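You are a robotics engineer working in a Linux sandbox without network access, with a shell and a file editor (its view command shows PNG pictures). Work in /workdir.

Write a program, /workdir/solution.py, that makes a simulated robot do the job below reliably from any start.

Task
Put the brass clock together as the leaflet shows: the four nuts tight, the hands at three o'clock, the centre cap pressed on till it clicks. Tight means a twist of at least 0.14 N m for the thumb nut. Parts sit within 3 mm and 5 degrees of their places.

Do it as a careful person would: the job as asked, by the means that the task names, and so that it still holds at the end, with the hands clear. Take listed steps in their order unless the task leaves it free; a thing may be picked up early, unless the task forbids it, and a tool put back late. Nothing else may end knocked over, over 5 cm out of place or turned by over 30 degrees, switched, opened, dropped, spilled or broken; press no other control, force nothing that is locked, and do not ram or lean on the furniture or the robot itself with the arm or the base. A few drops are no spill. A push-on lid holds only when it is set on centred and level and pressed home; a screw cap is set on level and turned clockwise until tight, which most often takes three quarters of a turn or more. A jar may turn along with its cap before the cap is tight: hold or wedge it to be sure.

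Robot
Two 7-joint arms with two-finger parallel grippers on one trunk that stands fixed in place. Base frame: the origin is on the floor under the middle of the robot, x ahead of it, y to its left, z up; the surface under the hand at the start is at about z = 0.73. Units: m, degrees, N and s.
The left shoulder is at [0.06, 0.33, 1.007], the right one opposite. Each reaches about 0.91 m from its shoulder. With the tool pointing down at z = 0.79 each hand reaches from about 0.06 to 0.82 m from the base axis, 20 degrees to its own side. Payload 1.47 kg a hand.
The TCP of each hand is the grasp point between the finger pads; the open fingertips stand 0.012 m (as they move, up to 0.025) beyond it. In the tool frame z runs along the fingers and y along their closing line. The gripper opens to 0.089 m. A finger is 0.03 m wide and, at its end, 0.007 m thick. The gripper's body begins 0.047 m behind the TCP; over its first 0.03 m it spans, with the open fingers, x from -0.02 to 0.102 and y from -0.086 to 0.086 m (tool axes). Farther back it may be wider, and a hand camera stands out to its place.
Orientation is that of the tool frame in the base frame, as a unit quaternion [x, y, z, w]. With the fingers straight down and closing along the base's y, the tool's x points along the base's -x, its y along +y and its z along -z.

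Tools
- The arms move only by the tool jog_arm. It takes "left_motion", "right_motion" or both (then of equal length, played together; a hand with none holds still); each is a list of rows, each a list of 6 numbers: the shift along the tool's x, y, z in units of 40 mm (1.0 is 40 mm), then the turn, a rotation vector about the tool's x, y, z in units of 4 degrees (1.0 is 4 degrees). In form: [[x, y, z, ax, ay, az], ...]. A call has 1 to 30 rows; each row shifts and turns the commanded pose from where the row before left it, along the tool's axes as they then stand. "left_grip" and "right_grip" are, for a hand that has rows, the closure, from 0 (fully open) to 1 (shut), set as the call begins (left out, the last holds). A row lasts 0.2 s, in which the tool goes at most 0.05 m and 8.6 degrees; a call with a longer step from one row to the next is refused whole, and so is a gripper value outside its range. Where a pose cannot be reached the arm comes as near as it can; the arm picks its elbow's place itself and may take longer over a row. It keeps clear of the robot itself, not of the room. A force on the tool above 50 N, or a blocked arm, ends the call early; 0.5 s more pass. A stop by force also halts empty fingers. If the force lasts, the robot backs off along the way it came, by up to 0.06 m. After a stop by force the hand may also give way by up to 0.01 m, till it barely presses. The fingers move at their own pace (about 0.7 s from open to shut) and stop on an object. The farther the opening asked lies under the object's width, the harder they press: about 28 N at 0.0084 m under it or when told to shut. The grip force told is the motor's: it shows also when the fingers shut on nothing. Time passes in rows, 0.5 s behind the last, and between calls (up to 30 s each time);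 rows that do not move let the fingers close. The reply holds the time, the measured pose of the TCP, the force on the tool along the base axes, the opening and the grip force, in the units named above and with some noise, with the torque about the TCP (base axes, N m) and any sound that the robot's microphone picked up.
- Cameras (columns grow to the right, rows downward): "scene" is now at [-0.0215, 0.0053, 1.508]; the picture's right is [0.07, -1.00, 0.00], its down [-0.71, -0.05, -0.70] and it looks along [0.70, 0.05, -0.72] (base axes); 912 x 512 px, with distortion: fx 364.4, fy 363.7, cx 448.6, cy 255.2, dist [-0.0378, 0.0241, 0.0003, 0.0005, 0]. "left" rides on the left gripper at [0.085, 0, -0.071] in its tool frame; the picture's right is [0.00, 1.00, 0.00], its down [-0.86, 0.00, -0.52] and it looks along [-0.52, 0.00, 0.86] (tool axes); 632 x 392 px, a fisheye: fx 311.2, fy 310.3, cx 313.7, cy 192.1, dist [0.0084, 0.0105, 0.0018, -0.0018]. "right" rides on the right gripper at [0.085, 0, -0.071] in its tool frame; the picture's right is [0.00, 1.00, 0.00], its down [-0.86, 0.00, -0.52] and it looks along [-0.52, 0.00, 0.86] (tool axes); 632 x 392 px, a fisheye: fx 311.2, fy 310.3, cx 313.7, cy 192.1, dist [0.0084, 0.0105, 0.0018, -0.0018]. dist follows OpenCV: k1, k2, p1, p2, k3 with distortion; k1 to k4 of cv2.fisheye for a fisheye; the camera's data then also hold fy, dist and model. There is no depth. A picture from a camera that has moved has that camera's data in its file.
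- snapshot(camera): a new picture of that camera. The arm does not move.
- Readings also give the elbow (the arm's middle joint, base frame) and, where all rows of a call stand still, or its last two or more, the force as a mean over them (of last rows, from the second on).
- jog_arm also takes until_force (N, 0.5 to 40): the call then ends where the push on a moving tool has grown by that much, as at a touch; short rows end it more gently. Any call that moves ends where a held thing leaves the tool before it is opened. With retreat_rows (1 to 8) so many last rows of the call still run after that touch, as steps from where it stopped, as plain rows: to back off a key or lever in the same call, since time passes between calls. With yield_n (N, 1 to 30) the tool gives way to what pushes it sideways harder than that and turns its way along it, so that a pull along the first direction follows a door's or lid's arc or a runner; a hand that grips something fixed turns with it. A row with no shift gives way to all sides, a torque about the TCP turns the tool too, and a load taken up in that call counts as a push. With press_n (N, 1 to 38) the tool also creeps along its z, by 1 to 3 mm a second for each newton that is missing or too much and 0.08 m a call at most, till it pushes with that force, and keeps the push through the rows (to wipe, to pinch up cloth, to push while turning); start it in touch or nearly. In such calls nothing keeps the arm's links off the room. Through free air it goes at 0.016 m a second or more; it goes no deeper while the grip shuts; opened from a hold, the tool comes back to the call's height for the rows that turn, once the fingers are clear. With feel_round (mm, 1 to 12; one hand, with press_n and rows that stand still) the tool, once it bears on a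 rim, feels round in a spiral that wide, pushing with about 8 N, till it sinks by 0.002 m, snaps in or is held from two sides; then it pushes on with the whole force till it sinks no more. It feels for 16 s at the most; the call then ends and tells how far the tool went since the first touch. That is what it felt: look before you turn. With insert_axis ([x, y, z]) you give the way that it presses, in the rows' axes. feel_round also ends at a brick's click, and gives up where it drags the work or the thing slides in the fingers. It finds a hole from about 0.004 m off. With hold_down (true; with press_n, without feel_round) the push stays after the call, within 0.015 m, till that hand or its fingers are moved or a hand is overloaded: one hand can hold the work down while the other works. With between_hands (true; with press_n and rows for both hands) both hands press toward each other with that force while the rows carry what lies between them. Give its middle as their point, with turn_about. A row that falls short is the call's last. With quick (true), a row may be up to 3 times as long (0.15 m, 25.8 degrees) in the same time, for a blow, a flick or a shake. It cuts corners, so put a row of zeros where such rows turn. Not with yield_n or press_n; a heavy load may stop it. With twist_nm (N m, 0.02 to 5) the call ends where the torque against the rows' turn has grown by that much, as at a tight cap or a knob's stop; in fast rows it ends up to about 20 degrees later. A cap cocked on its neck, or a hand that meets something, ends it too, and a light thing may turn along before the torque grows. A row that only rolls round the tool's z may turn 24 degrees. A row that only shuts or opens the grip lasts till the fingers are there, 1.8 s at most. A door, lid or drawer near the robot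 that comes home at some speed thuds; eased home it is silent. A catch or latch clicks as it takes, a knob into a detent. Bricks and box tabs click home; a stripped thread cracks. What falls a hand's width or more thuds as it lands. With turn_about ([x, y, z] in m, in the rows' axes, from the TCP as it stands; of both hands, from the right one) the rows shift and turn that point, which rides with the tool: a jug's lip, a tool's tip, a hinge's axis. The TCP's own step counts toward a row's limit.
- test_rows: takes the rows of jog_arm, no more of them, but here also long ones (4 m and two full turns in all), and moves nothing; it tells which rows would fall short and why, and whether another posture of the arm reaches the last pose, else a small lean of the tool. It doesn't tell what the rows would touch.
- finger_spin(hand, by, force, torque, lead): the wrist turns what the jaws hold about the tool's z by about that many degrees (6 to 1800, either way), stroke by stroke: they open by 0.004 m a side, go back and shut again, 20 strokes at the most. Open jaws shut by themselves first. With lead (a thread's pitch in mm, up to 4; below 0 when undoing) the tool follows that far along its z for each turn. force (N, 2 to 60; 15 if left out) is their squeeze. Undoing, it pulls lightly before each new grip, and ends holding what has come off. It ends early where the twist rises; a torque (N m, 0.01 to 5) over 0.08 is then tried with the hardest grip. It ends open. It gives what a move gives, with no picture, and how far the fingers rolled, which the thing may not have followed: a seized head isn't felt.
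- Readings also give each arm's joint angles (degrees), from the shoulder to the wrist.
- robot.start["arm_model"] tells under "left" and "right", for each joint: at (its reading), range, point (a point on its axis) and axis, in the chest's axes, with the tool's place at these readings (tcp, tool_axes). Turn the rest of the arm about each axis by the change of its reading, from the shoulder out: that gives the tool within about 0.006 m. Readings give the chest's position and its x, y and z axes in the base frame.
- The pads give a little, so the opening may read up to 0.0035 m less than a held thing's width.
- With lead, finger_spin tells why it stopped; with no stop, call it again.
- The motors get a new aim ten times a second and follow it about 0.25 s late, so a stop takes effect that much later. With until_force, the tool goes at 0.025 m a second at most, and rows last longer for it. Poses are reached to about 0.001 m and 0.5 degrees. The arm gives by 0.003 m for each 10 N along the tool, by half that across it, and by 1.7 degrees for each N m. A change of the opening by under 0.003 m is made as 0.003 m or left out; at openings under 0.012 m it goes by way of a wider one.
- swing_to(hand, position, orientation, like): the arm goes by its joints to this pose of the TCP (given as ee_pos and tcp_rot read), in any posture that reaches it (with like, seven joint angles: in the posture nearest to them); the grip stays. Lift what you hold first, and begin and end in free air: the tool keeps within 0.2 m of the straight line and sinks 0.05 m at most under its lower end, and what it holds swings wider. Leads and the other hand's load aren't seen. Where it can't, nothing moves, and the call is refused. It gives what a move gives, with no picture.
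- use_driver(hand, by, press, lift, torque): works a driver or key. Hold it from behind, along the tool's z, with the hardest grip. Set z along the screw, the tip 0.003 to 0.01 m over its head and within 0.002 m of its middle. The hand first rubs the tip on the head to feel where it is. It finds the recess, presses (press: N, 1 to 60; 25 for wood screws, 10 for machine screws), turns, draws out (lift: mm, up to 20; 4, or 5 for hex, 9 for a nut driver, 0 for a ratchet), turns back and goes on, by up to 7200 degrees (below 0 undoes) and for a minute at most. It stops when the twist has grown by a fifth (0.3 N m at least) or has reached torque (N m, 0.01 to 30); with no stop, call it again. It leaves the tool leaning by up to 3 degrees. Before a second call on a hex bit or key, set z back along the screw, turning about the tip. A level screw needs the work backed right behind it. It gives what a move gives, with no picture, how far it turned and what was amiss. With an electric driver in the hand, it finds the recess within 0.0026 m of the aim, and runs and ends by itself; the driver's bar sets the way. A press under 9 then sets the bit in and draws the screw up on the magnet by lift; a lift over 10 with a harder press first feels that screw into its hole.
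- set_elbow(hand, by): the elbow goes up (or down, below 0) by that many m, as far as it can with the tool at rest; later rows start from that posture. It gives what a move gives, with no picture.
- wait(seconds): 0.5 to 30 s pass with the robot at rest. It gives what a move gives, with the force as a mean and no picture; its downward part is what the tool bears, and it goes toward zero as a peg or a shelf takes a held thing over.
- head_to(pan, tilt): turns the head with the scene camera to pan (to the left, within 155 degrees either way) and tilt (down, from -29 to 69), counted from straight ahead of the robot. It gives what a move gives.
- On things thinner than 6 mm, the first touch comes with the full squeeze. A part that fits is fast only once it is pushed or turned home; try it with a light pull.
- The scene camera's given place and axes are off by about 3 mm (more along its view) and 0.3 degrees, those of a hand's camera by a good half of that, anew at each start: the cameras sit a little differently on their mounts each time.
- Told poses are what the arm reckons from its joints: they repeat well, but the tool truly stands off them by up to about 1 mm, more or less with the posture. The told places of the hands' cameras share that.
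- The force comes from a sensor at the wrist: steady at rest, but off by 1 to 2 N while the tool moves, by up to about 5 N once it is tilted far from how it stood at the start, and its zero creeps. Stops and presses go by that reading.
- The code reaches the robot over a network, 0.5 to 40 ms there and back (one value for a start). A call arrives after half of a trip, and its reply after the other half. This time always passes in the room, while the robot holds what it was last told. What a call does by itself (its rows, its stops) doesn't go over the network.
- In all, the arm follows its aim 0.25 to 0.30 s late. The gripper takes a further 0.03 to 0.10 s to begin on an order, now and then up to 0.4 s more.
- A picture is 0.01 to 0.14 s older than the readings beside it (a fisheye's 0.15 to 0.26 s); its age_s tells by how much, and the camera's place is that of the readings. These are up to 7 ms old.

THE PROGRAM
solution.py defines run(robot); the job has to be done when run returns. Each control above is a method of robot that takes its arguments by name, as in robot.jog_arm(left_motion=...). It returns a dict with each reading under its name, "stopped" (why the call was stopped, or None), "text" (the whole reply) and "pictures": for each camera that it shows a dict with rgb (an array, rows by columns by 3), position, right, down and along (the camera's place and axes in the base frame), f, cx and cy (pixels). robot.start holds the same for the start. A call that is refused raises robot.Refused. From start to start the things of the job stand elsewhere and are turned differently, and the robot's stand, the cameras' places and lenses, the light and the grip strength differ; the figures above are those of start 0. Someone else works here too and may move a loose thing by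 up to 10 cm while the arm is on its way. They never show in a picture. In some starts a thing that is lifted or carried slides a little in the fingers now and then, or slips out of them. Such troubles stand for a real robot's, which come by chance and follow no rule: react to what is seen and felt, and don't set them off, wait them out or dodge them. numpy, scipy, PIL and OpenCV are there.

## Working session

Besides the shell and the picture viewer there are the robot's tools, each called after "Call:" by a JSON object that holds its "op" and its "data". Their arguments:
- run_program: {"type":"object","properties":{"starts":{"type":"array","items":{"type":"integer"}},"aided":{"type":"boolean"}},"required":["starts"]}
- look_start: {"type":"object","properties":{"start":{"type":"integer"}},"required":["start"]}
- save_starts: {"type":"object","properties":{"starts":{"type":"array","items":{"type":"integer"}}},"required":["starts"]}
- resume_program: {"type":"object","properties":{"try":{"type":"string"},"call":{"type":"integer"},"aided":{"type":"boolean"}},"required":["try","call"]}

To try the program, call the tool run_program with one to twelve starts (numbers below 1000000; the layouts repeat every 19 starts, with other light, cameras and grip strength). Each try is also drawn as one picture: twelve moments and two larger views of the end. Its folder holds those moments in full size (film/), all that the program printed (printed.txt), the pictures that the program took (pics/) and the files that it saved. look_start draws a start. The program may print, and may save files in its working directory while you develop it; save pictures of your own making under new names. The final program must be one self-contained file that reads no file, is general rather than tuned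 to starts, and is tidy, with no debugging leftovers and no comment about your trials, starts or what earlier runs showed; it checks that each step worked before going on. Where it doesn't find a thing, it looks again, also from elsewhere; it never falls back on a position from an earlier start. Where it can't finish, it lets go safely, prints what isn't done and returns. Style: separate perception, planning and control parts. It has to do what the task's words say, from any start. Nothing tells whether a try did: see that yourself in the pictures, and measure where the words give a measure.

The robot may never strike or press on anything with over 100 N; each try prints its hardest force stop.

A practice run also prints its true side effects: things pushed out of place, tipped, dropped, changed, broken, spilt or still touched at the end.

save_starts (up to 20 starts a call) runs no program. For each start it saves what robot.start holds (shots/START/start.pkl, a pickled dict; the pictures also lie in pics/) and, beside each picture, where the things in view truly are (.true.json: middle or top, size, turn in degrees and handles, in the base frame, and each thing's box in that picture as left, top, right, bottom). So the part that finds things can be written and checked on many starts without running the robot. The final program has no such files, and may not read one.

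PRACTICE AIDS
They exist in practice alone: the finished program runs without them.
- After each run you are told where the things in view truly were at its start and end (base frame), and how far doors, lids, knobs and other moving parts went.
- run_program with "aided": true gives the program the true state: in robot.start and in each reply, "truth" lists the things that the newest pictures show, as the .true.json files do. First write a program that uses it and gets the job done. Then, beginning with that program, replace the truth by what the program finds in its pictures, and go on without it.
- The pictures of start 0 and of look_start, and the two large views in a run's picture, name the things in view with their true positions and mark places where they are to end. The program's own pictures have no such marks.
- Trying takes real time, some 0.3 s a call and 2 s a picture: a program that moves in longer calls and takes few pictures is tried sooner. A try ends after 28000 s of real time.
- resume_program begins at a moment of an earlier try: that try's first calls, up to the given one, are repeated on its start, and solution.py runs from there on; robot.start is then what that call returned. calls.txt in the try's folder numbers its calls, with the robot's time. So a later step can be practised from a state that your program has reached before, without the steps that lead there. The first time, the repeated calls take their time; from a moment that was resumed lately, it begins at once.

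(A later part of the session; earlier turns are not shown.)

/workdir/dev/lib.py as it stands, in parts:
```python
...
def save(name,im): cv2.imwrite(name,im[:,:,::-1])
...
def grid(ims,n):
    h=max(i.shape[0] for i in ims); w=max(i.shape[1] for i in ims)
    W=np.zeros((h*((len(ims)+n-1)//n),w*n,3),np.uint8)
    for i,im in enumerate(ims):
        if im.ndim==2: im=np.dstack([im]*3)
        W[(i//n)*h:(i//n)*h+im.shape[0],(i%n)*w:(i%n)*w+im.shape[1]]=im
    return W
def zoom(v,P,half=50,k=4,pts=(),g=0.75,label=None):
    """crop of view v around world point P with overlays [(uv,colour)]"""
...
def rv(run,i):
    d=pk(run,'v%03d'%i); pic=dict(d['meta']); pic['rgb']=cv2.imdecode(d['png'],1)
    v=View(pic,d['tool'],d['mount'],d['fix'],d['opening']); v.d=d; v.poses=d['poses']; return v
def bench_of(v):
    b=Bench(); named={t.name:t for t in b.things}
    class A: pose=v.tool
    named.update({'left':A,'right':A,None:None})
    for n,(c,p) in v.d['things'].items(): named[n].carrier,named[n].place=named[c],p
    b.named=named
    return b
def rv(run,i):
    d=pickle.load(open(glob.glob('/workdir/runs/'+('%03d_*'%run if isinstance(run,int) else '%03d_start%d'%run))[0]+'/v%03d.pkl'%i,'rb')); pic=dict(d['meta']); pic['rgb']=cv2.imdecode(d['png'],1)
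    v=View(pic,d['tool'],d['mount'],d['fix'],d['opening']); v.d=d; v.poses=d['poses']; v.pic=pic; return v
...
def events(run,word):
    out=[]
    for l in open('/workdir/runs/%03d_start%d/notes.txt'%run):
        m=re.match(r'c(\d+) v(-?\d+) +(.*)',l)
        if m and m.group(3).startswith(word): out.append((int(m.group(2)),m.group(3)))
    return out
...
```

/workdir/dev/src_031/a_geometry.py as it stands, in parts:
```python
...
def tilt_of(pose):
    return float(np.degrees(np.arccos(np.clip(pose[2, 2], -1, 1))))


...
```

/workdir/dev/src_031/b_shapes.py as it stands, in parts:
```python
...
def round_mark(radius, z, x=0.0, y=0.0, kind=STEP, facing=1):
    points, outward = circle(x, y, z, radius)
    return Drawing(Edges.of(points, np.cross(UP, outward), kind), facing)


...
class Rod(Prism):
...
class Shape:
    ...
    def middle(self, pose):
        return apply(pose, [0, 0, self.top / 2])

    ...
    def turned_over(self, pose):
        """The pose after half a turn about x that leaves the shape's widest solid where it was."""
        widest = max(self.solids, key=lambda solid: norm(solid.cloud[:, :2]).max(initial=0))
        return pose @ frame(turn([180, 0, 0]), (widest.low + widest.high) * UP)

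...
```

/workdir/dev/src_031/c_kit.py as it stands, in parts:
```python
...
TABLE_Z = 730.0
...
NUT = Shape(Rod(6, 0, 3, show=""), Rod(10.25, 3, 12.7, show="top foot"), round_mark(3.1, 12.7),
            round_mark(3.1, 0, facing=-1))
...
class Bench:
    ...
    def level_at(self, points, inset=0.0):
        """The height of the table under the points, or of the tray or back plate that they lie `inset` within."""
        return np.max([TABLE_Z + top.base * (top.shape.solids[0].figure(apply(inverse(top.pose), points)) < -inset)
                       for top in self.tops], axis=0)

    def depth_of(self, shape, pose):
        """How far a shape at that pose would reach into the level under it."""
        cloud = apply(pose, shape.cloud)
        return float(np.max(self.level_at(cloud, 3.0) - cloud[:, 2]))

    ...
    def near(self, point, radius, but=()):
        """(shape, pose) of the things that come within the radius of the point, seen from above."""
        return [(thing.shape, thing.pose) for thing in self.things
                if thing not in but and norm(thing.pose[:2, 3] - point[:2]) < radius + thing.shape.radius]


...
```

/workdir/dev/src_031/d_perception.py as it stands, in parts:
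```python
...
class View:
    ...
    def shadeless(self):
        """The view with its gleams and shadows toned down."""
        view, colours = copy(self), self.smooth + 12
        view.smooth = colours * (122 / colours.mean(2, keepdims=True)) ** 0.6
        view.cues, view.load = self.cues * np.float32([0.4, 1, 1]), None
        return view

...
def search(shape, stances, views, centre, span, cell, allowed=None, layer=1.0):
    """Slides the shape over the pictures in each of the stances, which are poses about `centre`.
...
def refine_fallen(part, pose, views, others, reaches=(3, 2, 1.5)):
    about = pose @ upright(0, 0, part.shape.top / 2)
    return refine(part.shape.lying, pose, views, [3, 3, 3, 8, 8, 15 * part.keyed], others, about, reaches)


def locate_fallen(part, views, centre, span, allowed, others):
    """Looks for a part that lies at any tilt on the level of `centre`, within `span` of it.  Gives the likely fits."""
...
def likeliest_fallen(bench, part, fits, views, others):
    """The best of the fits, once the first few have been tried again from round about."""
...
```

```bash
cd /workdir && sed -n 330,600p dev/src/g_job.py; cat dev/x_drop3.py; cat dev/lib.py
```

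```text
        """Lowers the held part till it is pushed back with that force.  Gives its height over the seat."""
        arm = part.carrier
        floor = arm.pose[2, 3] - self.height_left(part)
        arm.feel_down(descent(arm.aim[2, 3], floor - 2 - force / 2, [floor + gate for gate in (0, *part.gates)]), force)
        note("  sink", force, (part.pose - self.bench.seat_of(part))[:3, 3], "F", arm.force)  #dev
        return self.height_left(part)

    def lower_on(self, part):
        """Lowers the held part to its seat: lightly, then firmly, and where it has caught, feeling round."""
        slack = min(min(part.gates) - 1.5, 5.0)
        for radius in (2.5, 2.5, 4.0, None):
            if self.sink(part, 3.0) < min(slack, 1.5) or self.sink(part, 8.0) < slack:
                return
            self.lookout.follow_in_jaws(part, self.rig.look(part.carrier))
            if self.height_left(part) < slack:
                return
            if radius:
                part.carrier.feel_round(radius)
                slack = max(slack, 1.5)
                note("  FEEL", (part.pose - self.bench.seat_of(part))[:3, 3], part.carrier.force)  #dev
        raise Setback(f"the {part.name} does not go on")

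    def start_thread(self, nut):
        """Turns the held nut back on its stud, then forward under a light push, till the thread has taken."""
        arm = nut.carrier
        for number in range(4):
            if self.sink(nut, 3.0) > THREAD_LENGTH + 1 and self.sink(nut, 8.0) > THREAD_LENGTH + 1 and number:
                arm.feel_round(2.5)
            arm.roll(-155 - arm.wound)
            start = arm.aim  #dev
            jammed = arm.roll(310, twist_nm=0.1, press_n=4)
            fast = not jammed and arm.held_fast()
            note("  thread", jammed, fast, (arm.pose - start)[:3, 3], arm.force, arm.wound)  #dev
            if fast:
                return
            arm.roll(-155 - arm.wound)
            arm.move(shifted(arm.aim, 2 * UP))
            arm.roll(-arm.wound)
        raise Setback(f"the thread of {nut.name} does not take")

    def run_down(self, arm, height, opening):
        """Spins the nut between the jaws home.  Tells whether it bore the torque, with the fingers off the plate."""
        for _ in range(6):
            stopped = arm.spin_home(1080, NUT_TORQUE, THREAD_PITCH)
            note("  spin", arm.pose[2, 3] - height, arm.force, arm.wound, arm.opening, arm.reply["text"].split("\n")[-3:])  #dev
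            if arm.pose[2, 3] < height - 3:
                arm.set_jaws(opening)
                arm.move(at_height(arm.aim, height + 1))
            elif "torque" in stopped:
                return True
        return False

    def stand_over(self, part, tools, opening):
        """Chooses among tool poses in the part's frame, and looks there.  Gives the arm and the pose."""
        stance = plan_stance([part.pose @ tool for tool in tools], opening,
                             self.bench.near(part.pose[:3, 3], 130, but=[part]))
        if stance is None:
            raise Setback(f"no arm reaches the {part.name}")
        arm, tool = self.rig.arms[stance[0]], inverse(part.pose) @ stance[1]
        self.lookout.find_clock([self.rig.look_at(arm, stance[1][:3, :3], part.pose[:3, 3], opening + 20)])
        return arm, part.pose @ tool

    def lead(self, part):
        """Turns a part on its pin to where it should point: the anchor by its tube, a hand loosely by its blade."""
        handle, loose = part.handle, part in self.bench.hands
        arm, tool = self.stand_over(part, [grasp_pose(handle, spot, lean) for spot in handle.spots
                                           for lean in handle.leans], 20)
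        self.rig.reach_down(arm, tool, 20, part.pose[2, 3] + (2 if loose else part.shape.top))
        arm.set_jaws(handle.width + 1.2 if loose else 0)
        swing = yaw_of(inverse(part.place) @ part.seat)
        swing += 0.8 * np.sign(swing) * loose
        arm.follow([nudged(arm.aim, [0, 0, 0, 0, 0, share * swing], part.pose)
                    for share in np.linspace(0, 1, int(abs(swing) / 2) + 3)], until_force=4.0)
        note("  led", swing, arm.opening, arm.force, arm.reply["stopped"])  #dev
        arm.set_jaws(handle.width + 8)
        part.place = part.seat
        self.rig.rise(arm)

    def free_hands(self):
        """After a setback: lifts both hands clear.  Gives a part that has slipped out and must be sought, if any."""
        sought = None
        for arm in self.rig.arms.values():
            arm.rest()
            arm.trust_reading()
            part = self.rig.held_by(arm)
            if part is not None and not part.is_held_by(arm.opening):
                note("LOST", part.name, part.pose)  #dev
                sought = None if self.guess_fall(part) else part
                arm.look()  #dev
            elif part is self.bench.clock:
                self.set_on_table(part, upright(*part.pose[:2, 3], TABLE_Z + part.base, yaw_of(part.pose)))
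            if self.rig.held_by(arm) is None and arm.aim[2, 3] < SAFE_Z + 20:
                arm.set_jaws(min(arm.opening + JAW_ROOM, FULL_OPENING))
            self.rig.rise(arm, pace=6.0)
        return sought

    def guess_fall(self, part):
        """Reckons where a part that slipped out has come down.  Tells whether that is likely on a peg or its pin."""
        lost = part.pose
        part.carrier, part.place = part.origin
        if part.seat is not None and gap(lost, self.bench.seat_of(part)) < 4:
            part.carrier, part.place = self.bench.clock, part.seat
            return True
        if gap(lost, part.pose) > 8:
            part.put(upright(*lost[:2, 3], TABLE_Z + part.base, yaw_of(lost)))
        elif part is self.bench.front or (lost[2, 3] < part.pose[2, 3] + 45 and not part.flat and not part.fallen):
            return True
        part.fallen = part in self.bench.may_topple
        return False


class Clockmaker:
    """The leaflet's steps.  Each checks its outcome, and may be begun anew after a setback."""

    def __init__(self, robot):
        self.robot, self.bench = robot, Bench()
        self.rig = Rig(robot, self.bench)
        self.lookout = Lookout(self.rig)
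        self.handler = Handler(self.rig, self.lookout)
        self.clicks_before_cap = 0

    def bring_clock_near(self):
        """Moves the back plate to where both arms reach all of it; first the cap, if that lies in the way."""
        bench, clock = self.bench, self.bench.clock
        way = plan_work_spot(bench)
        note("way", *way)  #dev
        if not way:
            return
        poses = [pose for a, b in zip([clock.pose] + way, way) for pose in between(a, b)]
        if isinstance(bench.cap.carrier, Arm) or clock_clearance(poses, footprint(bench.cap)) < 22:
            swept = np.concatenate([apply(pose, BACK_PLATE.cloud)[::5, :2] for pose in poses])
            (self.handler.stand_up if bench.cap.fallen else self.handler.put_aside)(bench.cap, swept)
        self.handler.take(clock, plan_transfer(bench, clock, way[-1]))
        for pose in [clock.pose] + way:
            clock.carrier.move(shifted(pose, 4 * UP) @ inverse(clock.place), pace=10.0)
        self.handler.set_on_table(clock, way[-1])

    def put_on(self, part):
        if part.carrier is not self.bench.clock:
            self.handler.bring_to_pin(part)
            self.handler.lower_on(part)
            self.handler.let_go(part.carrier, part, self.bench.seat_of(part), self.bench.clock)
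        self.lookout.check_seat(part)

    def screw_on(self, nut):
        handler, clock, opening = self.handler, self.bench.clock, nut.release_opening
        grasps = [grasp_pose(nut.grip, spot, 0) for spot in nut.grip.spots]
        height = (self.bench.seat_of(nut) @ grasps[0])[2, 3]
        if nut.carrier is clock:
            self.lookout.check_seat(nut, THREAD_LENGTH + 4)
            arm, tool = handler.stand_over(nut, grasps, opening)
            self.rig.reach_down(arm, shifted(tool, 3 * UP), opening, nut.pose[2, 3] + NUT.top + THREAD_LENGTH)
        else:
            handler.bring_to_pin(nut)
            handler.start_thread(nut)
            arm = nut.carrier
            nut.put(self.bench.seat_of(nut), clock)
            arm.set_jaws(opening)
            arm.move(at_height(arm.aim, height + THREAD_LENGTH - 1.5))
        tight = handler.run_down(arm, height, opening)
        arm.set_jaws(opening)
        arm.roll(-arm.wound)
        handler.let_go(arm, nut, nut.pose, clock)
        if not tight:
            raise Setback(f"{nut.name} has not come tight")
        self.lookout.check_seat(nut)

    def point(self, parts, yaws):
        """Looks at parts that turn on their pins, and leads one that is off till all point as they should."""
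        for allowance in np.linspace(1.7, 3.1, 8):
            self.lookout.measure_turns(parts, yaws)
            astray = [part for part in parts if abs(yaw_of(inverse(part.seat) @ part.place)) > allowance]
            if not astray:
                return
            self.handler.lead(astray[0])
        raise Setback(f"the {astray[0].name} does not stay as it is set")

    def press_cap_on(self):
        """Sets the cap on, and presses on its top with the shut fingertips, harder each time, till it clicks."""
        cap = self.bench.cap
        if cap.carrier is not self.bench.clock:
            self.clicks_before_cap = self.rig.clicks()
        self.put_on(cap)
        tools = [frame(tool_axes(yaw), (CAP.top + fingertip(0)) * UP) for yaw in range(-180, 180, 15)]
        arm, tool = self.handler.stand_over(cap, tools, 0)
        arm.move(at_height(tool, arm.aim[2, 3]), 0)
        arm.home_in(shifted(tool, 8 * UP), 5.0)
        touched = arm.feel_down(np.arange(tool[2, 3] + 7, tool[2, 3] - 8, -1.0))
        note("  cap top", touched, (arm.pose - tool)[:3, 3])  #dev
        for force in (15, 25, 32, 38):
            if touched and not self.cap_has_clicked():
                arm.push(force)
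        arm.move(shifted(arm.aim, 20 * UP), pace=8.0)
        if not self.cap_has_clicked():
            raise Setback("the cap has not clicked")

    def cap_has_clicked(self):
        return self.rig.clicks() > self.clicks_before_cap

    def set_hands(self):
        self.point(self.bench.hands, (-45, 0, 45))

    def check_face(self):
        """Sets right what pressing the cap may have shifted, and makes sure that the cap has stayed fast."""
        if not self.cap_has_clicked():
            self.press_cap_on()
        self.set_hands()
        if not self.cap_has_clicked():
            raise Setback("the cap has come loose")

    def clear_away(self):
        """Sets down whatever is still held and takes both hands away from the clock."""
        self.handler.free_hands()
        self.handler.empty_hands()
        for arm in self.rig.arms.values():
            self.rig.withdraw(arm)

    def steps(self):
        bench = self.bench

        def fitting(*parts):
            return [(f"put on the {part.name}", partial(self.put_on, part)) for part in parts]

        return [("get the arms ready", self.rig.get_ready),
                ("find the parts", self.lookout.survey),
                ("calibrate the left camera", partial(self.lookout.calibrate, "left")),
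                ("bring the back plate near", self.bring_clock_near),
                ("calibrate the right camera", partial(self.lookout.calibrate, "right")),
                *fitting(*bench.wheels, *bench.pillars),
                ("set the anchor straight", partial(self.point, [bench.anchor], (0, 45, -45))),
                *fitting(bench.front),
                *((f"screw on {nut.name}", partial(self.screw_on, nut)) for nut in bench.nuts),
                *fitting(bench.dial, bench.hour_wheel, *bench.hands),
                ("set the hands to three o'clock", self.set_hands),
                ("press the cap on", self.press_cap_on),
                ("check the hands and the cap", self.check_face)]

    def attempt(self, step):
        """Does the step, mending what goes wrong.  Tells whether it was done."""
        trouble = None
        for _ in range(TRIES):
            try:
                if trouble is not None:
                    sought = self.handler.free_hands() or getattr(trouble, "thing", None)
                    if sought is not None:
                        self.lookout.find(sought)
                step()
                return True
            except (Setback, self.robot.Refused) as error:
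                trouble = error
                print("Setback:", error)
                note("SETBACK", error)  #dev
        return False


def run(robot):
    robot = DevRobot(robot)  #dev
    maker = Clockmaker(robot)
    dev_restore(maker)  #dev
    undone = maker.steps()
    undone = dev_steps(maker, undone)  #dev
    try:
        while undone and maker.attempt(undone[0][1]):
            undone.pop(0)
    finally:
        cleared = maker.attempt(maker.clear_away)
        names = [name for name, _ in undone] + ["take the hands away"] * (not cleared)
        print("Not done: " + "; ".join(names) if names else "The clock is together.")
        note("END", names[:1])  #dev
# drop test without assembly: each part is lifted, dropped, and must be got back upright
_steps = Clockmaker.steps
def _truth(part): return [(np.round(1000 * np.array(t["centre"])).tolist(), t["yaw"], t["tilt"]) for t in DEV.get("truth") or [] if part.name.rstrip(" 1234") in t["name"]]
def _drop(self, part):
    rng = np.random.default_rng([SEED] + [int(abs(x) * 10) for x in part.pose[:2, 3]])
    if not isinstance(part.carrier, Arm): self.handler.fetch(part)
    arm = part.carrier; start = arm.aim
    arm.move(shifted(arm.aim, rng.uniform(*HEIGHTS) * UP), pace=15.0)
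    toward = (self.bench.clock.pose[:3, 3] + [120, 0, 0] - part.pose[:3, 3]) * [1, 1, 0]
    arm.move(nudged(arm.aim, [*(toward / norm(toward) * rng.uniform(0, 35) + rng.normal(0, 4, 3) * [1, 1, 0]), *rng.normal(0, TILT, 2), 0], part.pose))
    arm.set_jaws(part.grip.width + 10); arm.set_jaws(0); arm.rest(1.0); self.rig.look(arm)
    note("DROP", part.name, (arm.aim - start)[:3, 3], _truth(part))
def _recover(self, part, state):
    if not state:
        _drop(self, part); state.append(1)
        raise Setback("dropped for the test")
    if part.fallen: self.handler.stand_up(part, footprint(self.bench.clock))
    self.handler.fetch(part)
    arm = part.carrier; carrier, place = part.origin
    home = place if carrier is None else carrier.pose @ place
    note("RECOVERED", part.name, part.pose, _truth(part))
    self.handler.let_go(arm, part, part.pose, carrier)
def _test_steps(self):
    named = {t.name: t for t in self.bench.things}
    return _steps(self)[:5] + [("drop %d %s" % (i, n), partial(_recover, self, named[n], [])) for i, n in enumerate(NAMES)]
Clockmaker.steps = _test_steps
_attempt = Clockmaker.attempt
TRIES = 8
def _going_on(self, step):
    if not _attempt(self, step):
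        note("GAVE UP")
        _attempt(self, self.clear_away)
    return True
Clockmaker.attempt = _going_on
"""dev helper: loads the source modules into one namespace, plus drawing aids"""
import glob, pickle, json, sys
import numpy as np, cv2
np.set_printoptions(suppress=True,linewidth=200,precision=2,threshold=200)
for _f in sorted(glob.glob('/workdir/dev/src/*.py')):
    exec(compile(open(_f).read(),_f,'exec'),globals())
def pk(run,name): return pickle.load(open(glob.glob('/workdir/runs/%03d_*'%run)[0]+'/'+name+'.pkl','rb'))
def save(name,im): cv2.imwrite(name,im[:,:,::-1])
def gam(im,g=0.6): return (255*(im/255.)**g).astype(np.uint8)
def grid(ims,n):
    h=max(i.shape[0] for i in ims); w=max(i.shape[1] for i in ims)
    W=np.zeros((h*((len(ims)+n-1)//n),w*n,3),np.uint8)
    for i,im in enumerate(ims):
        if im.ndim==2: im=np.dstack([im]*3)
        W[(i//n)*h:(i//n)*h+im.shape[0],(i%n)*w:(i%n)*w+im.shape[1]]=im
    return W
def zoom(v,P,half=50,k=4,pts=(),g=0.75,label=None):
    """crop of view v around world point P with overlays [(uv,colour)]"""
    u=np.round(v.project(np.array(P,float))).astype(int)
    im=cv2.copyMakeBorder(v.rgb,400,400,400,400,cv2.BORDER_CONSTANT)[u[1]+400-half:u[1]+400+half,u[0]+400-half:u[0]+400+half]
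    im=gam(cv2.resize(im,None,fx=k,fy=k,interpolation=cv2.INTER_CUBIC),g)
    for uv,col in pts:
        for q in (uv-u+half+0.5)*k-0.5: cv2.circle(im,(int(q[0]*16),int(q[1]*16)),16,col,-1,cv2.LINE_AA,4)
    if label: cv2.putText(im,label,(3,14),0,0.45,(255,255,255),1,cv2.LINE_AA)
    return im
def overlay(v,shape,T,half=50,k=4,others=(),P=None,label=None):
    e=visible_edges(v,shape,T,others); m=match_edges(v,e,1.5); good=m.found&(np.abs(m.offset)<0.8); uv=v.project(e.points)
    return zoom(v,apply(T,shape.cloud.mean(0)) if P is None else P,half,k,[(uv[good],(0,255,0)),(uv[~good],(255,0,0))],label=label)
def top(v,T,z,half,res=0.15):
    a=np.arange(half,-half,-res); A,B=np.meshgrid(a,a,indexing='ij')
    uv=v.project(apply(T,np.stack([A,B,np.full_like(A,z)],-1))).astype(np.float32)
    return cv2.remap(v.rgb,uv[...,0],uv[...,1],cv2.INTER_CUBIC)
CAL9=frame(turn(np.degrees([0.00118664,0.00325112,-0.00099745])),[-0.509,-0.410,0.312])
def v3(name,fix=None):
    d=pk(3,name); c=d['pic']; s=d['read']
    h=min(('left','right'),key=lambda h:np.linalg.norm(np.array(c['position'])-s[h+'_ee_pos']))
    return mkview(c,(CAL9 if h=='left' else np.eye(4)) if fix is None else fix)
def mkview(c,fix=np.eye(4)): return View(c,told_pose(c)@inverse(MOUNT0),MOUNT0,fix,89.)
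MOUNT0=frame(turn([0,-31.15,0])@np.array([[0,-1.,0],[1,0,0],[0,0,1]]),[85,0,-70.5])
def pstr(T): return '(%.2f %.2f %.2f yaw %.2f tilt %.2f)'%(*T[:3,3],yaw_of(T),tilt_of(T))
def tune(make,p0,groups,sig=0.35,free=(3,3,0.3,0,0,0),psig=1.5,reaches=(3,2,1.5,1.5)):
    """fits shape parameters; groups=[(views,pose,others)], each view may shift by sig mm"""
    from scipy.spatial import cKDTree
    names=list(p0); x=np.array([p0[k] for k in names],float); x0=x.copy()
    obs=[(g,v,(G[2] if len(G)>2 else ())) for g,G in enumerate(groups) for v in G[0]]
    n=len(x); N=n+6*len(groups)+3*len(obs); y=np.zeros(N); y[:n]=x
    S=np.r_[np.full(n,psig),np.tile(np.maximum(free,1e-3),len(groups)),np.full(3*len(obs),max(sig,1e-3))]
    def pose(y,i):
        g=obs[i][0]; T=groups[g][1]; o=n+6*len(groups)+3*i
        return shifted(nudged(T,y[n+6*g:n+6*g+6],T),y[o:o+3])
    for reach in reaches:
        sh=make(**dict(zip(names,y[:n]))); alts=[make(**dict(zip(names,y[:n]+0.15*e))) for e in np.eye(n)]
        H=np.diag(1/S**2); b=-(y-np.r_[x0,np.zeros(N-n)])/S**2; sup=[]
        for i,(g,v,oth) in enumerate(obs):
            T=pose(y,i); e=visible_edges(v,sh,T,oth); m=match_edges(v,e,reach); w=edge_weights(m,reach)/0.7**2; J=np.zeros((len(w),N)); own=apply(inverse(T),e.points)
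            if not len(w): continue
            for k,a in enumerate(alts):
                ea=a.edges(apply(inverse(T),v.eye)); d,j=cKDTree(ea.points).query(own); dv=ea.points[j]-own; dv-=ea.along[j]*np.sum(dv*ea.along[j],1)[:,None]
                J[:,k]=np.where(norm(dv)<0.4,np.sum((v.project(apply(T,own+dv))-m.pixels)*m.normal,1)/0.15,0)
            for k in list(range(n+6*g,n+6*g+6))+list(range(n+6*len(groups)+3*i,n+6*len(groups)+3*i+3)):
                y2=y.copy(); y2[k]+=0.01; J[:,k]=np.sum((v.project(apply(pose(y2,i),own))-m.pixels)*m.normal,1)/0.01
            H+=J.T@(w[:,None]*J); b+=J.T@(w*m.offset); sup.append(np.mean(m.found&(abs(m.offset)<0.9)))
        y=y+np.linalg.solve(H,b)
    sd=np.sqrt(np.diag(np.linalg.inv(H)))
    print(' '.join('%s=%.2f(%.2f)'%(k,a,s) for k,a,s in zip(names,y,sd)),'| support %.2f'%np.mean(sup))
    return dict(zip(names,y[:n])),make(**dict(zip(names,y[:n]))),[pose(y,i) for i in range(len(obs))]
def note(*a): pass
def rv(run,i):
    d=pk(run,'v%03d'%i); pic=dict(d['meta']); pic['rgb']=cv2.imdecode(d['png'],1)
    v=View(pic,d['tool'],d['mount'],d['fix'],d['opening']); v.d=d; v.poses=d['poses']; return v
def bench_of(v):
    b=Bench(); named={t.name:t for t in b.things}
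    class A: pose=v.tool
    named.update({'left':A,'right':A,None:None})
    for n,(c,p) in v.d['things'].items(): named[n].carrier,named[n].place=named[c],p
    b.named=named
    return b
def rv(run,i):
    d=pickle.load(open(glob.glob('/workdir/runs/'+('%03d_*'%run if isinstance(run,int) else '%03d_start%d'%run))[0]+'/v%03d.pkl'%i,'rb')); pic=dict(d['meta']); pic['rgb']=cv2.imdecode(d['png'],1)
    v=View(pic,d['tool'],d['mount'],d['fix'],d['opening']); v.d=d; v.poses=d['poses']; v.pic=pic; return v
def nviews(run): return len(glob.glob('/workdir/runs/%03d_start%d/v*.pkl'%run))
def raw(run,i): return pickle.load(open('/workdir/runs/%03d_start%d/v%03d.pkl'%(*run,i),'rb'))
def lab(im,t):
    im=im.copy(); cv2.putText(im,t,(3,14),0,0.45,(255,255,255),1,cv2.LINE_AA); return im
def tr(v,word): return [(t['name'],[round(1000*c) for c in t['centre']],t['yaw'],t['tilt']) for t in (v.d if hasattr(v,'d') else v)['truth'] or [] if word in t['name']]
import re
def events(run,word):
    out=[]
    for l in open('/workdir/runs/%03d_start%d/notes.txt'%run):
        m=re.match(r'c(\d+) v(-?\d+) +(.*)',l)
        if m and m.group(3).startswith(word): out.append((int(m.group(2)),m.group(3)))
    return out
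CAL=pickle.load(open('/workdir/dev/cal19.pkl','rb'))
def rvc(run,i):
    v=rv(run,i)
    if run[0]==19: v.fix=CAL[run[1],v.d['side']]
    return v
```

```bash
cd /workdir && ls runs | tail -60 | tr '\n' ' '; echo; cat dev/devaid.py; grep -n "nut" runs/031_start3/notes.txt | cut -c1-220 | head -70
```

```text
019_start3 019_start4 019_start5 019_start6 019_start7 019_start8 019_start9 020_start10 020_start11 020_start9 021_start0 021_start13 021_start14 022_start13 022_start15 022_start16 022_start17 022_start18 022_start20 022_start21 022_start22 022_start23 022_start24 022_start25 022_start26 023_start15 023_start20 023_start27 023_start28 024_start29 024_start30 025_start29 025_start31 026_start29 027_start29 028_start100 028_start101 028_start102 028_start103 028_start104 028_start105 028_start106 028_start107 028_start108 028_start109 028_start110 028_start111 029_start109 030_start200 030_start201 030_start202 030_start203 030_start204 030_start205 030_start206 030_start207 030_start208 030_start209 031_start3 031_start8 
# ---- development aids (not in the final program) ----
import pickle, base64, time as _time
np.set_printoptions(suppress=True, linewidth=200, precision=2)
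DEV = {"calls": 0, "done": [], "views": 0, "t": 0.0}
class DevStop(Exception): pass
class DevRobot:
    def __init__(self, robot):
        self._r = robot; self.start = robot.start; self.Refused = robot.Refused
        if DEV_STATE:
            fake = dict(position=[0, 0, 0], right=[1, 0, 0], down=[0, 1, 0], along=[0, 0, 1])
            self.start = dict(robot.wait(seconds=0.5), pictures={"left": fake, "right": fake})
    def __getattr__(self, name):
        def call(**kw):
            DEV["calls"] += 1
            r = getattr(self._r, name)(**kw)
            DEV["t"] = r.get("time_s", DEV["t"])
            if r.get("truth"): DEV["truth"] = r["truth"]
            log = open("log.txt", "a"); log.write("%d %s %s\n   %s\n" % (DEV["calls"], name, {k: (len(v) if k.endswith("motion") else v) for k, v in kw.items()}, _brief(r["text"]))); log.close()
            for word in ("heard",):
                if word in r["text"]: note("  SOUND", [l for l in r["text"].split("\n") if word in l][0][:120])
            return r
        return call
def _brief(text):
    return " | ".join(l for l in text.split("\n") if not any(w in l for w in ("elbow:", "chest", "head pan", "truth", "allow a turn")))[:1500]
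def _fmt(a):
    if isinstance(a, Fit): return "%s s%.2f n%d" % (_fmt(a.pose), a.support, a.count)
    if isinstance(a, np.ndarray) and a.shape == (4, 4): return "(%.2f %.2f %.2f yaw %.2f%s)" % (*a[:3, 3], yaw_of(a), " tilt %.1f" % tilt_of(a) if tilt_of(a) > 0.05 else "")
    if isinstance(a, np.ndarray): return "[" + " ".join("%.2f" % x for x in a.ravel()) + "]"
    if isinstance(a, float): return "%.2f" % a
    return str(a)
def note(*a):
    with open("notes.txt", "a") as f: f.write("c%d v%d " % (DEV["calls"], DEV["views"] - 1) + " ".join(_fmt(x) for x in a) + "\n")
def _things(maker):
    return {t.name: (getattr(t.carrier, "name", None) or getattr(t.carrier, "side", None), t.place) for t in maker.bench.things}
def dev_view(arm, picture, view):
    meta = {k: v for k, v in picture.items() if k != "rgb"}
    maker = DEV["maker"]
    pickle.dump({"meta": meta, "call": DEV["calls"], "side": arm.side, "tool": view.tool, "mount": arm.mount, "fix": view.fix, "opening": view.opening,
                 "things": _things(maker), "poses": {t.name: t.pose for t in maker.bench.things}, "truth": DEV.get("truth"), "png": cv2.imencode(".png", picture["rgb"])[1]}, open("v%03d.pkl" % DEV["views"], "wb"))
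    DEV["views"] += 1
def _key(name): return re.sub(r"^(put on the|screw on) ", "", name).replace(" ", "_")
def dev_steps(maker, steps):
    def wrapped(name, step):
        def call():
            step(); dev_done(maker, name)
        return call
    steps = [(n, wrapped(n, s)) for n, s in steps if n not in DEV["done"] and _key(n) not in DEV_SKIP]
    names = [_key(n) for n, _ in steps]
    return steps[:names.index(DEV_UNTIL) + 1] if DEV_UNTIL in names else steps
def dev_done(maker, name):
    DEV["done"].append(name)
    note("== done", name, "t=%.0f" % DEV["t"])
    state = {"dev": {k: DEV[k] for k in ("calls", "done", "views")}, "things": _things(maker), "seats": {t.name: t.seat for t in maker.bench.things}, "table": maker.bench.table.maps if maker.bench.table else None,
             "arms": {s: {k: v for k, v in vars(a).items() if k not in ("robot", "reply")} for s, a in maker.rig.arms.items()}}
    pickle.dump(state, open("state_%s.pkl" % _key(name), "wb"))
def dev_restore(maker):
    DEV["maker"] = maker
    attempt = maker.attempt
    def guarded(step):
        try: return attempt(step)
        except Exception:
            import traceback; note("CRASH", traceback.format_exc()); raise
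    maker.attempt = guarded
    if not DEV_STATE: return
    import zlib
    state = pickle.loads(zlib.decompress(base64.b64decode(DEV_STATE)))
    DEV.update(state["dev"]); DEV["calls"] += 1
    named = {t.name: t for t in maker.bench.things}; named.update(maker.rig.arms); named[None] = None
    for n, (c, p) in state["things"].items(): named[n].carrier, named[n].place = named[c], squared_up(p)
    if state["table"]: maker.bench.table = TableTop.__new__(TableTop); maker.bench.table.maps = state["table"]
    for s, v in state["arms"].items(): vars(maker.rig.arms[s]).update(v)
    for n, p in state.get("seats", {}).items(): named[n].seat = p
130:c604 v131 take nut 4 right yaw 12 lean -0 (566.54 -254.55 743.93 yaw -3.17) s0.92 n74 [3.92 0.18 -0.07]
133:c619 v133 DROP nut 4 [9.93 12.26 75.69] [([606.0, -347.0, 748.0], -93.0, 0), ([574.0, -120.0, 750.0], -93.0, 0)]
135:c621 v133 LOST nut 4 (579.13 -237.09 819.78 yaw -3.09 tilt 10.0)
136:c641 v138 find nut 4 (659.39 -208.63 730.00 yaw 0.00) s0.77 n75 (579.13 -237.09 744.00 yaw 0.00) s0.00 n0 (590.20 -223.36 744.00 yaw -0.00) s0.85 n74 was (579.13 -237.09 730.00 yaw -3.09)
139:c654 v141   examined nut 4 (590.59 -223.45 744.73 yaw 140.11 tilt 2.1) s0.87 n246 middle [590.36 -223.41 751.08] heading 170
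142:c667 v144   examined nut 4 (590.08 -222.95 744.04 yaw -100.00 tilt 2.5) s0.94 n246 middle [590.21 -223.21 750.38] heading -64
143:c667 v144   found nut 4 (590.08 -222.95 744.00 yaw -100.00)
144:c670 v145 take nut 4 right yaw -10 lean 0 (590.19 -223.41 744.05 yaw -100.00) s0.92 n73 [0.10 -0.46 0.05]
146:c682 v146 take nut 4 right yaw -10 lean -0 (590.30 -223.35 744.03 yaw -100.00) s0.88 n74 [0.12 0.06 0.03]
149:c690 v147 RECOVERED nut 4 (590.51 -222.55 744.05 yaw -100.00) [([606.0, -347.0, 748.0], -93.0, 0), ([574.0, -120.0, 750.0], -93.0, 0)]
150:c693 v147 == done drop 3 nut 4 t=1572
151:c696 v148 take minute hand right yaw -3 lean -0 (584.19 -345.67 744.00 yaw -3.22) s0.94 n109 [3.04 -0.28 -0.00]
155:c711 v150 DROP minute hand [5.09 13.73 92.47] [([608.0, -337.0, 748.0], -100.0, 0)]
157:c713 v150 LOST minute hand (588.42 -337.41 836.56 yaw -3.31 tilt 10.5)
158:c733 v155 find minute hand (512.92 -435.20 730.00 yaw -89.04) s0.66 n105 (588.42 -337.41 744.00 yaw 0.00) s0.00 n0 (586.63 -332.88 744.00 yaw -10.30) s0.91 n104 was (588.42 -337.41 730.00 yaw -3.31)
161:c746 v158   examined minute hand (587.04 -332.83 743.25 yaw -10.20 tilt 1.4) s0.96 n341 middle [586.95 -332.79 747.00] heading 156
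162:c755 v161   examined minute hand (586.99 -332.63 743.28 yaw -10.34 tilt 1.4) s0.95 n340 middle [586.91 -332.58 747.03] heading 149
163:c755 v161   found minute hand (586.99 -332.63 744.00 yaw -10.34)
164:c755 v161 SETBACK the minute hand is not where it was
165:c773 v165 find minute hand (657.96 -240.52 730.00 yaw 90.84) s0.44 n107 (588.42 -337.41 744.00 yaw 0.00) s0.00 n0 (535.87 -358.21 744.00 yaw 91.29) s0.43 n109 was (586.99 -332.63 744.00 yaw -10.34)
168:c786 v168   examined minute hand (587.14 -332.70 743.54 yaw -10.31 tilt 1.6) s0.96 n345 middle [587.04 -332.70 747.29] heading 177
169:c795 v171   examined minute hand (586.94 -332.76 743.43 yaw -10.26 tilt 1.3) s0.94 n341 middle [586.86 -332.73 747.18] heading 159
170:c795 v171   found minute hand (586.94 -332.76 744.00 yaw -10.26)
171:c795 v171 SETBACK the minute hand is not where it was
172:c813 v175 find minute hand (658.13 -240.57 730.00 yaw -92.72) s0.48 n109 (584.67 441.29 744.00 yaw -98.19) s0.46 n109 (534.92 -357.70 744.00 yaw 90.10) s0.38 n109 was (586.94 -332.76 744.00 yaw -10.26)
173:c822 v178   examined minute hand (585.76 -334.59 745.32 yaw -8.24 tilt 9.1) s0.73 n181 middle [585.97 -334.04 749.03] heading 70
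174:c832 v181   examined minute hand (587.00 -332.81 743.07 yaw -10.25 tilt 1.9) s0.95 n337 middle [586.92 -332.72 746.82] heading 133
175:c832 v181   found minute hand (587.00 -332.81 744.00 yaw -10.25)
176:c832 v181 SETBACK the minute hand is not where it was
177:c850 v185 find minute hand (1011.49 -219.76 730.00 yaw 130.91) s0.66 n109 (693.45 443.74 744.00 yaw -6.64) s0.52 n106 (535.13 -363.46 744.00 yaw -6.89) s0.41 n106 was (587.00 -332.81 744.00 yaw -10.25)
180:c863 v188   examined minute hand (587.53 -333.02 743.59 yaw -11.25 tilt 2.4) s0.90 n291 middle [587.40 -333.11 747.34] heading -147
181:c872 v191   examined minute hand (587.19 -332.70 743.38 yaw -10.35 tilt 1.5) s0.96 n341 middle [587.10 -332.68 747.13] heading 165
182:c872 v191   found minute hand (587.19 -332.70 744.00 yaw -10.35)
183:c872 v191 SETBACK the minute hand is not where it was
184:c890 v195 find minute hand (933.39 -193.88 730.00 yaw -88.87) s0.71 n103 (584.26 439.37 744.00 yaw -97.55) s0.39 n109 (535.04 -358.19 744.00 yaw 91.32) s0.45 n109 was (587.19 -332.70 744.00 yaw -10.35)
187:c903 v198   examined minute hand (924.24 -45.81 735.83 yaw 85.59 tilt 62.2) s0.58 n247 middle [927.56 -45.87 737.58] heading -1
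188:c912 v201   examined minute hand (923.82 -48.50 735.32 yaw 85.51 tilt 57.4) s0.51 n380 middle [926.98 -48.60 737.34] heading -2
189:c912 v201 SETBACK the minute hand is not where it was
190:c930 v205 find minute hand (658.11 -240.51 730.00 yaw -93.03) s0.44 n109 (583.79 440.99 744.00 yaw -96.40) s0.39 n109 (535.00 -358.05 744.00 yaw 90.79) s0.43 n109 was (933.39 -193.88 730.00 yaw -88.87)
191:c939 v208   examined minute hand (586.69 -332.91 743.62 yaw -9.69 tilt 1.2) s0.95 n311 middle [586.62 -332.86 747.37] heading 144
194:c952 v211   examined minute hand (587.13 -332.61 743.44 yaw -10.50 tilt 1.3) s0.95 n340 middle [587.05 -332.61 747.19] heading 177
195:c952 v211   found minute hand (587.13 -332.61 744.00 yaw -10.50)
196:c952 v211 SETBACK the minute hand is not where it was
197:c970 v215 find minute hand (1011.71 -220.54 730.00 yaw 130.76) s0.64 n109 (570.95 210.45 744.00 yaw 90.98) s0.42 n109 (535.41 -363.42 744.00 yaw -7.22) s0.42 n106 was (587.13 -332.61 744.00 yaw -10.50)
198:c979 v218   examined minute hand (1043.27 -192.52 735.77 yaw -119.14 tilt 74.2) s0.69 n168 middle [1043.89 -188.97 736.79] heading 80
199:c988 v221   examined minute hand (1045.33 -200.70 736.08 yaw 131.09 tilt 90.4) s0.76 n143 middle [1046.06 -204.37 736.05] heading -79
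200:c988 v221   found minute hand (1045.33 -200.70 736.08 yaw 131.09 tilt 90.4)
201:c988 v221 SETBACK the minute hand is not where it was
203:c995 v222 take nut 1 left yaw -48 lean -0 (573.43 -120.67 743.99 yaw -3.17) s0.90 n73 [3.33 -0.73 -0.01]
207:c1010 v224 DROP nut 1 [20.31 23.72 87.49] [([608.0, -337.0, 748.0], -100.0, 0), ([594.0, -98.0, 838.0], -93.0, 3)]
209:c1011 v224 LOST nut 1 (593.83 -98.43 831.33 yaw -3.18 tilt 2.3)
210:c1030 v229 find nut 1 (593.63 -68.95 730.00 yaw -0.00) s0.62 n74 (593.83 -98.43 744.00 yaw 0.00) s0.00 n0 (638.90 -110.48 744.00 yaw -0.00) s0.38 n74 was (593.83 -98.43 730.00 yaw -3.18)
213:c1043 v232   examined nut 1 (595.79 -72.12 729.41 yaw 99.56 tilt 24.5) s0.73 n221 middle [595.63 -69.49 735.19] heading 93
214:c1052 v235   examined nut 1 (597.99 -66.39 729.06 yaw -19.77 tilt 20.5) s0.73 n235 middle [596.17 -67.67 735.01] heading -145
215:c1052 v235   found nut 1 (597.99 -66.39 730.59 yaw -19.77 tilt 20.5)
216:c1052 v235 SETBACK the nut 1 is not where it was
217:c1071 v239 find nut 1 (593.75 -69.01 730.00 yaw -0.00) s0.68 n74 (593.83 -98.43 744.00 yaw 0.00) s0.00 n0 (554.73 -106.64 744.00 yaw -0.00) s0.33 n73 was (597.99 -66.39 730.59 yaw -19.77 tilt 20.5)
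220:c1084 v242   examined nut 1 (596.19 -71.48 728.66 yaw -160.17 tilt 18.9) s0.75 n224 middle [595.77 -69.47 734.67] heading 102
221:c1093 v245   examined nut 1 (597.93 -66.33 729.15 yaw -159.59 tilt 20.6) s0.72 n233 middle [596.07 -67.56 735.09] heading -146
222:c1093 v245   found nut 1 (597.93 -66.33 730.56 yaw -159.59 tilt 20.6)
223:c1093 v245 SETBACK the nut 1 is not where it was
224:c1111 v249 find nut 1 (593.69 -68.97 730.00 yaw 0.00) s0.66 n74 (692.34 321.73 744.00 yaw 0.00) s0.57 n75 (589.12 -334.51 744.00 yaw 0.00) s0.47 n74 was (597.93 -66.33 730.56 yaw -159.59 tilt 20.6)
227:c1124 v252   examined nut 1 (591.99 -66.61 729.41 yaw -20.92 tilt 24.5) s0.73 n237 middle [594.32 -67.82 735.19] heading -28
228:c1133 v255   examined nut 1 (596.47 -67.28 727.81 yaw -20.00 tilt 10.3) s0.71 n243 middle [595.69 -68.11 734.06] heading -134
229:c1133 v255   found nut 1 (596.47 -67.28 729.57 yaw -20.00 tilt 10.3)
230:c1138 v256 take nut 1 left yaw -95 lean 5 (595.67 -68.34 729.58 yaw -19.42 tilt 10.3) s0.80 n79 [-0.80 -1.06 0.02]
236:c1154 v257 SETBACK the nut 1 is not where it was
237:c1172 v261 find nut 1 (576.74 130.21 730.00 yaw -0.00) s0.76 n75 (574.15 209.21 744.00 yaw -0.00) s0.45 n75 (580.00 130.00 744.00 yaw 0.00) s0.00 n0 was (580.00 130.00 730.00 yaw 90.00)
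238:c1181 v264   examined nut 1 (580.33 128.75 728.53 yaw 19.42 tilt 14.7) s0.78 n233 middle [579.04 129.71 734.68] heading 143
241:c1194 v267   examined nut 1 (576.10 127.70 728.72 yaw 59.25 tilt 20.7) s0.78 n227 middle [577.58 129.38 734.66] heading 49
```

```bash
cd /workdir && cat > /tmp/nut1.py <<'EOF'
exec(open('/workdir/dev/lib.py').read())
import time
from multiprocessing import Pool
A=NUT.lying
def mk(rh,zs,rd,hole,hs="foot",ds="top foot sides"):
    return Shape(Rod(rh,0,zs,show=hs),Rod(rd,zs,12.7,show=ds),round_mark(3.1,12.7),round_mark(hole,0,facing=-1))
MODELS={'old':A,'B':mk(7.04,5,10.45,2.87),'C':mk(7.04,4,10.35,2.87),'D':mk(7.04,3,10.25,2.87),'E':mk(7.04,5,10.35,2.87,ds="top foot")}
cases=[((31,3),233,'nut 1','down'),((31,3),265,'nut 1','down'),((31,3),277,'nut 1','down'),((31,3),289,'nut 1','down'),((31,3),301,'nut 1','down'),((31,3),230,'nut 1','down'),
       ((31,3),142,'nut 4','up'),((31,3),139,'nut 4','up'),((31,8),193,'nut 4','up'),((31,8),296,'nut 1','up')]
def job(a):
    (run,i,name,kind),m=a
    NUT.lying=MODELS[m]
    vs=[rv(run,i+k) for k in range(3)]; b=bench_of(vs[0]); part=b.named[name]
    views=[v.shadeless() for v in vs]
    l=[e for e in events(run,'examined '+name) if e[0]==i+2][0][1]
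    mid=np.array([float(x) for x in re.search(r'middle \[(.*?)\]',l).group(1).split()])
    others=b.near(mid,125,but=[part,b.stand])
    fits=[f for level in (TABLE_Z,TABLE_Z+14,TABLE_Z+16) for f in locate_fallen(part,views,np.r_[mid[:2],level],25,lambda p:b.level_at(p)==level,others)]
    f=likeliest_fallen(b,part,fits,views,others)
    g=refine_fallen(part,NUT.turned_over(f.pose),views,others)
    return '%s %d %s %-4s -> s%.2f n%d tilt %.0f z %.1f depth %.1f | other s%.2f tilt %.0f depth %.1f'%(run,i,kind,m,f.support,f.count,tilt_of(f.pose),NUT.middle(f.pose)[2],b.depth_of(NUT,f.pose),g.support,tilt_of(g.pose),b.depth_of(NUT,g.pose))
with Pool(8) as p:
    for r in p.map(job,[(c,m) for c in cases for m in MODELS]): print(r)
EOF
nproc; grep -n "examined nut" runs/031_start8/notes.txt | cut -c1-150; time OMP_NUM_THREADS=1 python /tmp/nut1.py
```

```text
2
176:c858 v192   examined nut 4 (591.61 -254.51 741.24 yaw -0.00 tilt 6.2) s0.72 n228 middle [591.15 -254.00 747.55] heading 132
179:c871 v195   examined nut 4 (591.90 -254.25 741.28 yaw -179.96 tilt 6.5) s0.77 n228 middle [591.25 -253.94 747.59] heading 155
249:c1236 v281   examined nut 1 (596.67 -89.03 744.30 yaw -40.24 tilt 4.5) s0.86 n247 middle [596.84 -89.49 750.63] heading -70
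250:c1245 v284   examined nut 1 (597.07 -89.39 744.37 yaw 140.29 tilt 2.9) s0.87 n246 middle [597.08 -89.71 750.71] heading -89
261:c1298 v295   examined nut 1 (585.09 -91.16 744.22 yaw -159.98 tilt 2.7) s0.89 n245 middle [585.26 -91.40 750.57] heading -55
264:c1311 v298   examined nut 1 (585.06 -91.89 744.67 yaw 99.59 tilt 2.1) s0.89 n246 middle [585.24 -91.74 751.01] heading 40
(31, 3) 233 down old  -> s0.72 n236 tilt 24 z 735.2 depth 3.0 | other s0.59 tilt 156 depth 1.9
(31, 3) 233 down B    -> s0.89 n324 tilt 177 z 736.5 depth 0.4 | other s0.70 tilt 6 depth 4.2
(31, 3) 233 down C    -> s0.88 n330 tilt 177 z 736.3 depth 0.7 | other s0.71 tilt 10 depth 3.7
(31, 3) 233 down D    -> s0.77 n330 tilt 177 z 736.3 depth 0.6 | other s0.70 tilt 9 depth 3.4
(31, 3) 233 down E    -> s0.86 n306 tilt 178 z 736.6 depth 0.2 | other s0.70 tilt 8 depth 4.0
(31, 3) 265 down old  -> s0.78 n227 tilt 21 z 734.7 depth 3.4 | other s0.61 tilt 159 depth 2.1
(31, 3) 265 down B    -> s0.90 n324 tilt 177 z 736.9 depth 0.0 | other s0.75 tilt 2 depth 4.0
(31, 3) 265 down C    -> s0.87 n330 tilt 177 z 736.7 depth 0.2 | other s0.74 tilt 5 depth 3.8
(31, 3) 265 down D    -> s0.81 n329 tilt 178 z 736.2 depth 0.4 | other s0.73 tilt 4 depth 3.4
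(31, 3) 265 down E    -> s0.88 n305 tilt 177 z 737.0 depth -0.1 | other s0.71 tilt 4 depth 4.0
(31, 3) 277 down old  -> s0.76 n244 tilt 13 z 734.2 depth 3.4 | other s0.64 tilt 167 depth 1.6
(31, 3) 277 down B    -> s0.87 n323 tilt 175 z 737.1 depth 0.0 | other s0.74 tilt 6 depth 4.1
(31, 3) 277 down C    -> s0.85 n330 tilt 176 z 736.5 depth 0.6 | other s0.74 tilt 9 depth 3.7
(31, 3) 277 down D    -> s0.77 n330 tilt 175 z 736.2 depth 1.0 | other s0.67 tilt 5 depth 3.5
(31, 3) 277 down E    -> s0.84 n305 tilt 174 z 736.9 depth 0.4 | other s0.72 tilt 6 depth 4.0
(31, 3) 289 down old  -> s0.75 n235 tilt 15 z 734.6 depth 3.1 | other s0.63 tilt 166 depth 1.2
(31, 3) 289 down B    -> s0.89 n324 tilt 177 z 736.9 depth 0.0 | other s0.79 tilt 2 depth 4.4
(31, 3) 289 down C    -> s0.86 n329 tilt 177 z 736.7 depth 0.2 | other s0.70 tilt 4 depth 3.7
(31, 3) 289 down D    -> s0.78 n330 tilt 178 z 736.2 depth 0.5 | other s0.69 tilt 8 depth 3.4
(31, 3) 289 down E    -> s0.90 n306 tilt 177 z 736.7 depth 0.2 | other s0.68 tilt 4 depth 3.9
(31, 3) 301 down old  -> s0.74 n245 tilt 14 z 734.4 depth 3.2 | other s0.60 tilt 166 depth 1.4
(31, 3) 301 down B    -> s0.88 n324 tilt 176 z 736.7 depth 0.2 | other s0.71 tilt 4 depth 4.3
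(31, 3) 301 down C    -> s0.85 n330 tilt 177 z 736.7 depth 0.2 | other s0.72 tilt 8 depth 4.1
(31, 3) 301 down D    -> s0.77 n330 tilt 179 z 736.3 depth 0.4 | other s0.70 tilt 12 depth 3.8
(31, 3) 301 down E    -> s0.85 n307 tilt 176 z 736.2 depth 0.9 | other s0.70 tilt 6 depth 4.3
(31, 3) 230 down old  -> s0.74 n246 tilt 17 z 734.8 depth 3.0 | other s0.60 tilt 162 depth 1.4
(31, 3) 230 down B    -> s0.88 n324 tilt 177 z 736.7 depth 0.2 | other s0.71 tilt 4 depth 4.0
(31, 3) 230 down C    -> s0.86 n331 tilt 177 z 736.7 depth 0.3 | other s0.69 tilt 8 depth 3.6
(31, 3) 230 down D    -> s0.76 n330 tilt 177 z 736.4 depth 0.5 | other s0.67 tilt 9 depth 3.1
(31, 3) 230 down E    -> s0.86 n306 tilt 176 z 736.4 depth 0.7 | other s0.68 tilt 7 depth 4.0
(31, 3) 142 up old  -> s0.95 n170 tilt 5 z 750.2 depth 0.7 | other s0.58 tilt 175 depth -1.9
(31, 3) 142 up B    -> s0.94 n240 tilt 3 z 750.2 depth 0.5 | other s0.61 tilt 177 depth -4.3
(31, 3) 142 up C    -> s0.95 n174 tilt 5 z 750.2 depth 0.6 | other s0.55 tilt 175 depth -3.0
(31, 3) 142 up D    -> s0.95 n170 tilt 5 z 750.2 depth 0.7 | other s0.57 tilt 175 depth -1.9
(31, 3) 142 up E    -> s0.95 n161 tilt 4 z 750.2 depth 0.6 | other s0.47 tilt 175 depth -3.6
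(31, 3) 139 up old  -> s0.94 n195 tilt 4 z 750.4 depth 0.3 | other s0.62 tilt 176 depth -2.4
(31, 3) 139 up B    -> s0.94 n183 tilt 3 z 750.3 depth 0.4 | other s0.53 tilt 176 depth -3.8
(31, 3) 139 up C    -> s0.94 n192 tilt 4 z 750.4 depth 0.3 | other s0.57 tilt 177 depth -3.4
(31, 3) 139 up D    -> s0.94 n195 tilt 4 z 750.4 depth 0.3 | other s0.61 tilt 176 depth -2.3
(31, 3) 139 up E    -> s0.94 n177 tilt 4 z 750.4 depth 0.4 | other s0.48 tilt 176 depth -3.7
(31, 8) 193 up old  -> s0.79 n231 tilt 8 z 747.8 depth 3.3 | other s0.68 tilt 172 depth 1.3
(31, 8) 193 up B    -> s0.88 n324 tilt 179 z 750.8 depth -0.3 | other s0.76 tilt 1 depth 4.3
(31, 8) 193 up C    -> s0.87 n322 tilt 180 z 750.1 depth 0.3 | other s0.75 tilt 5 depth 4.0
(31, 8) 193 up D    -> s0.84 n301 tilt 179 z 750.0 depth 0.5 | other s0.77 tilt 7 depth 3.6
(31, 8) 193 up E    -> s0.86 n305 tilt 179 z 750.6 depth -0.0 | other s0.73 tilt 3 depth 4.7
(31, 8) 296 up old  -> s0.89 n246 tilt 5 z 751.2 depth -0.3 | other s0.62 tilt 179 depth -3.3
(31, 8) 296 up B    -> s0.93 n240 tilt 6 z 750.4 depth 0.5 | other s0.60 tilt 177 depth -4.6
(31, 8) 296 up C    -> s0.90 n246 tilt 4 z 750.6 depth 0.1 | other s0.60 tilt 177 depth -3.7
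(31, 8) 296 up D    -> s0.89 n246 tilt 2 z 751.0 depth -0.5 | other s0.61 tilt 178 depth -3.3
(31, 8) 296 up E    -> s0.90 n223 tilt 1 z 750.4 depth 0.1 | other s0.58 tilt 177 depth -4.6
real	3m2.371s
user	5m47.776s
sys	0m1.505s
```

```bash
cd /workdir && cat > /tmp/nut2.py <<'EOF'
exec(open('/workdir/dev/lib.py').read())
ims=[]
for run,i,P in (((31,8),193,[591.25,-253.94,750]),((31,8),296,[585.2,-91.7,751]),((31,3),265,[577.6,129.4,736])):
    for k in range(3): ims.append(zoom(rv(run,i+k),P,40,4,label='%s %d'%(run,i+k)))
save('/tmp/a.png',grid(ims,3))
EOF
python /tmp/nut2.py
```

```text
(no output)
```

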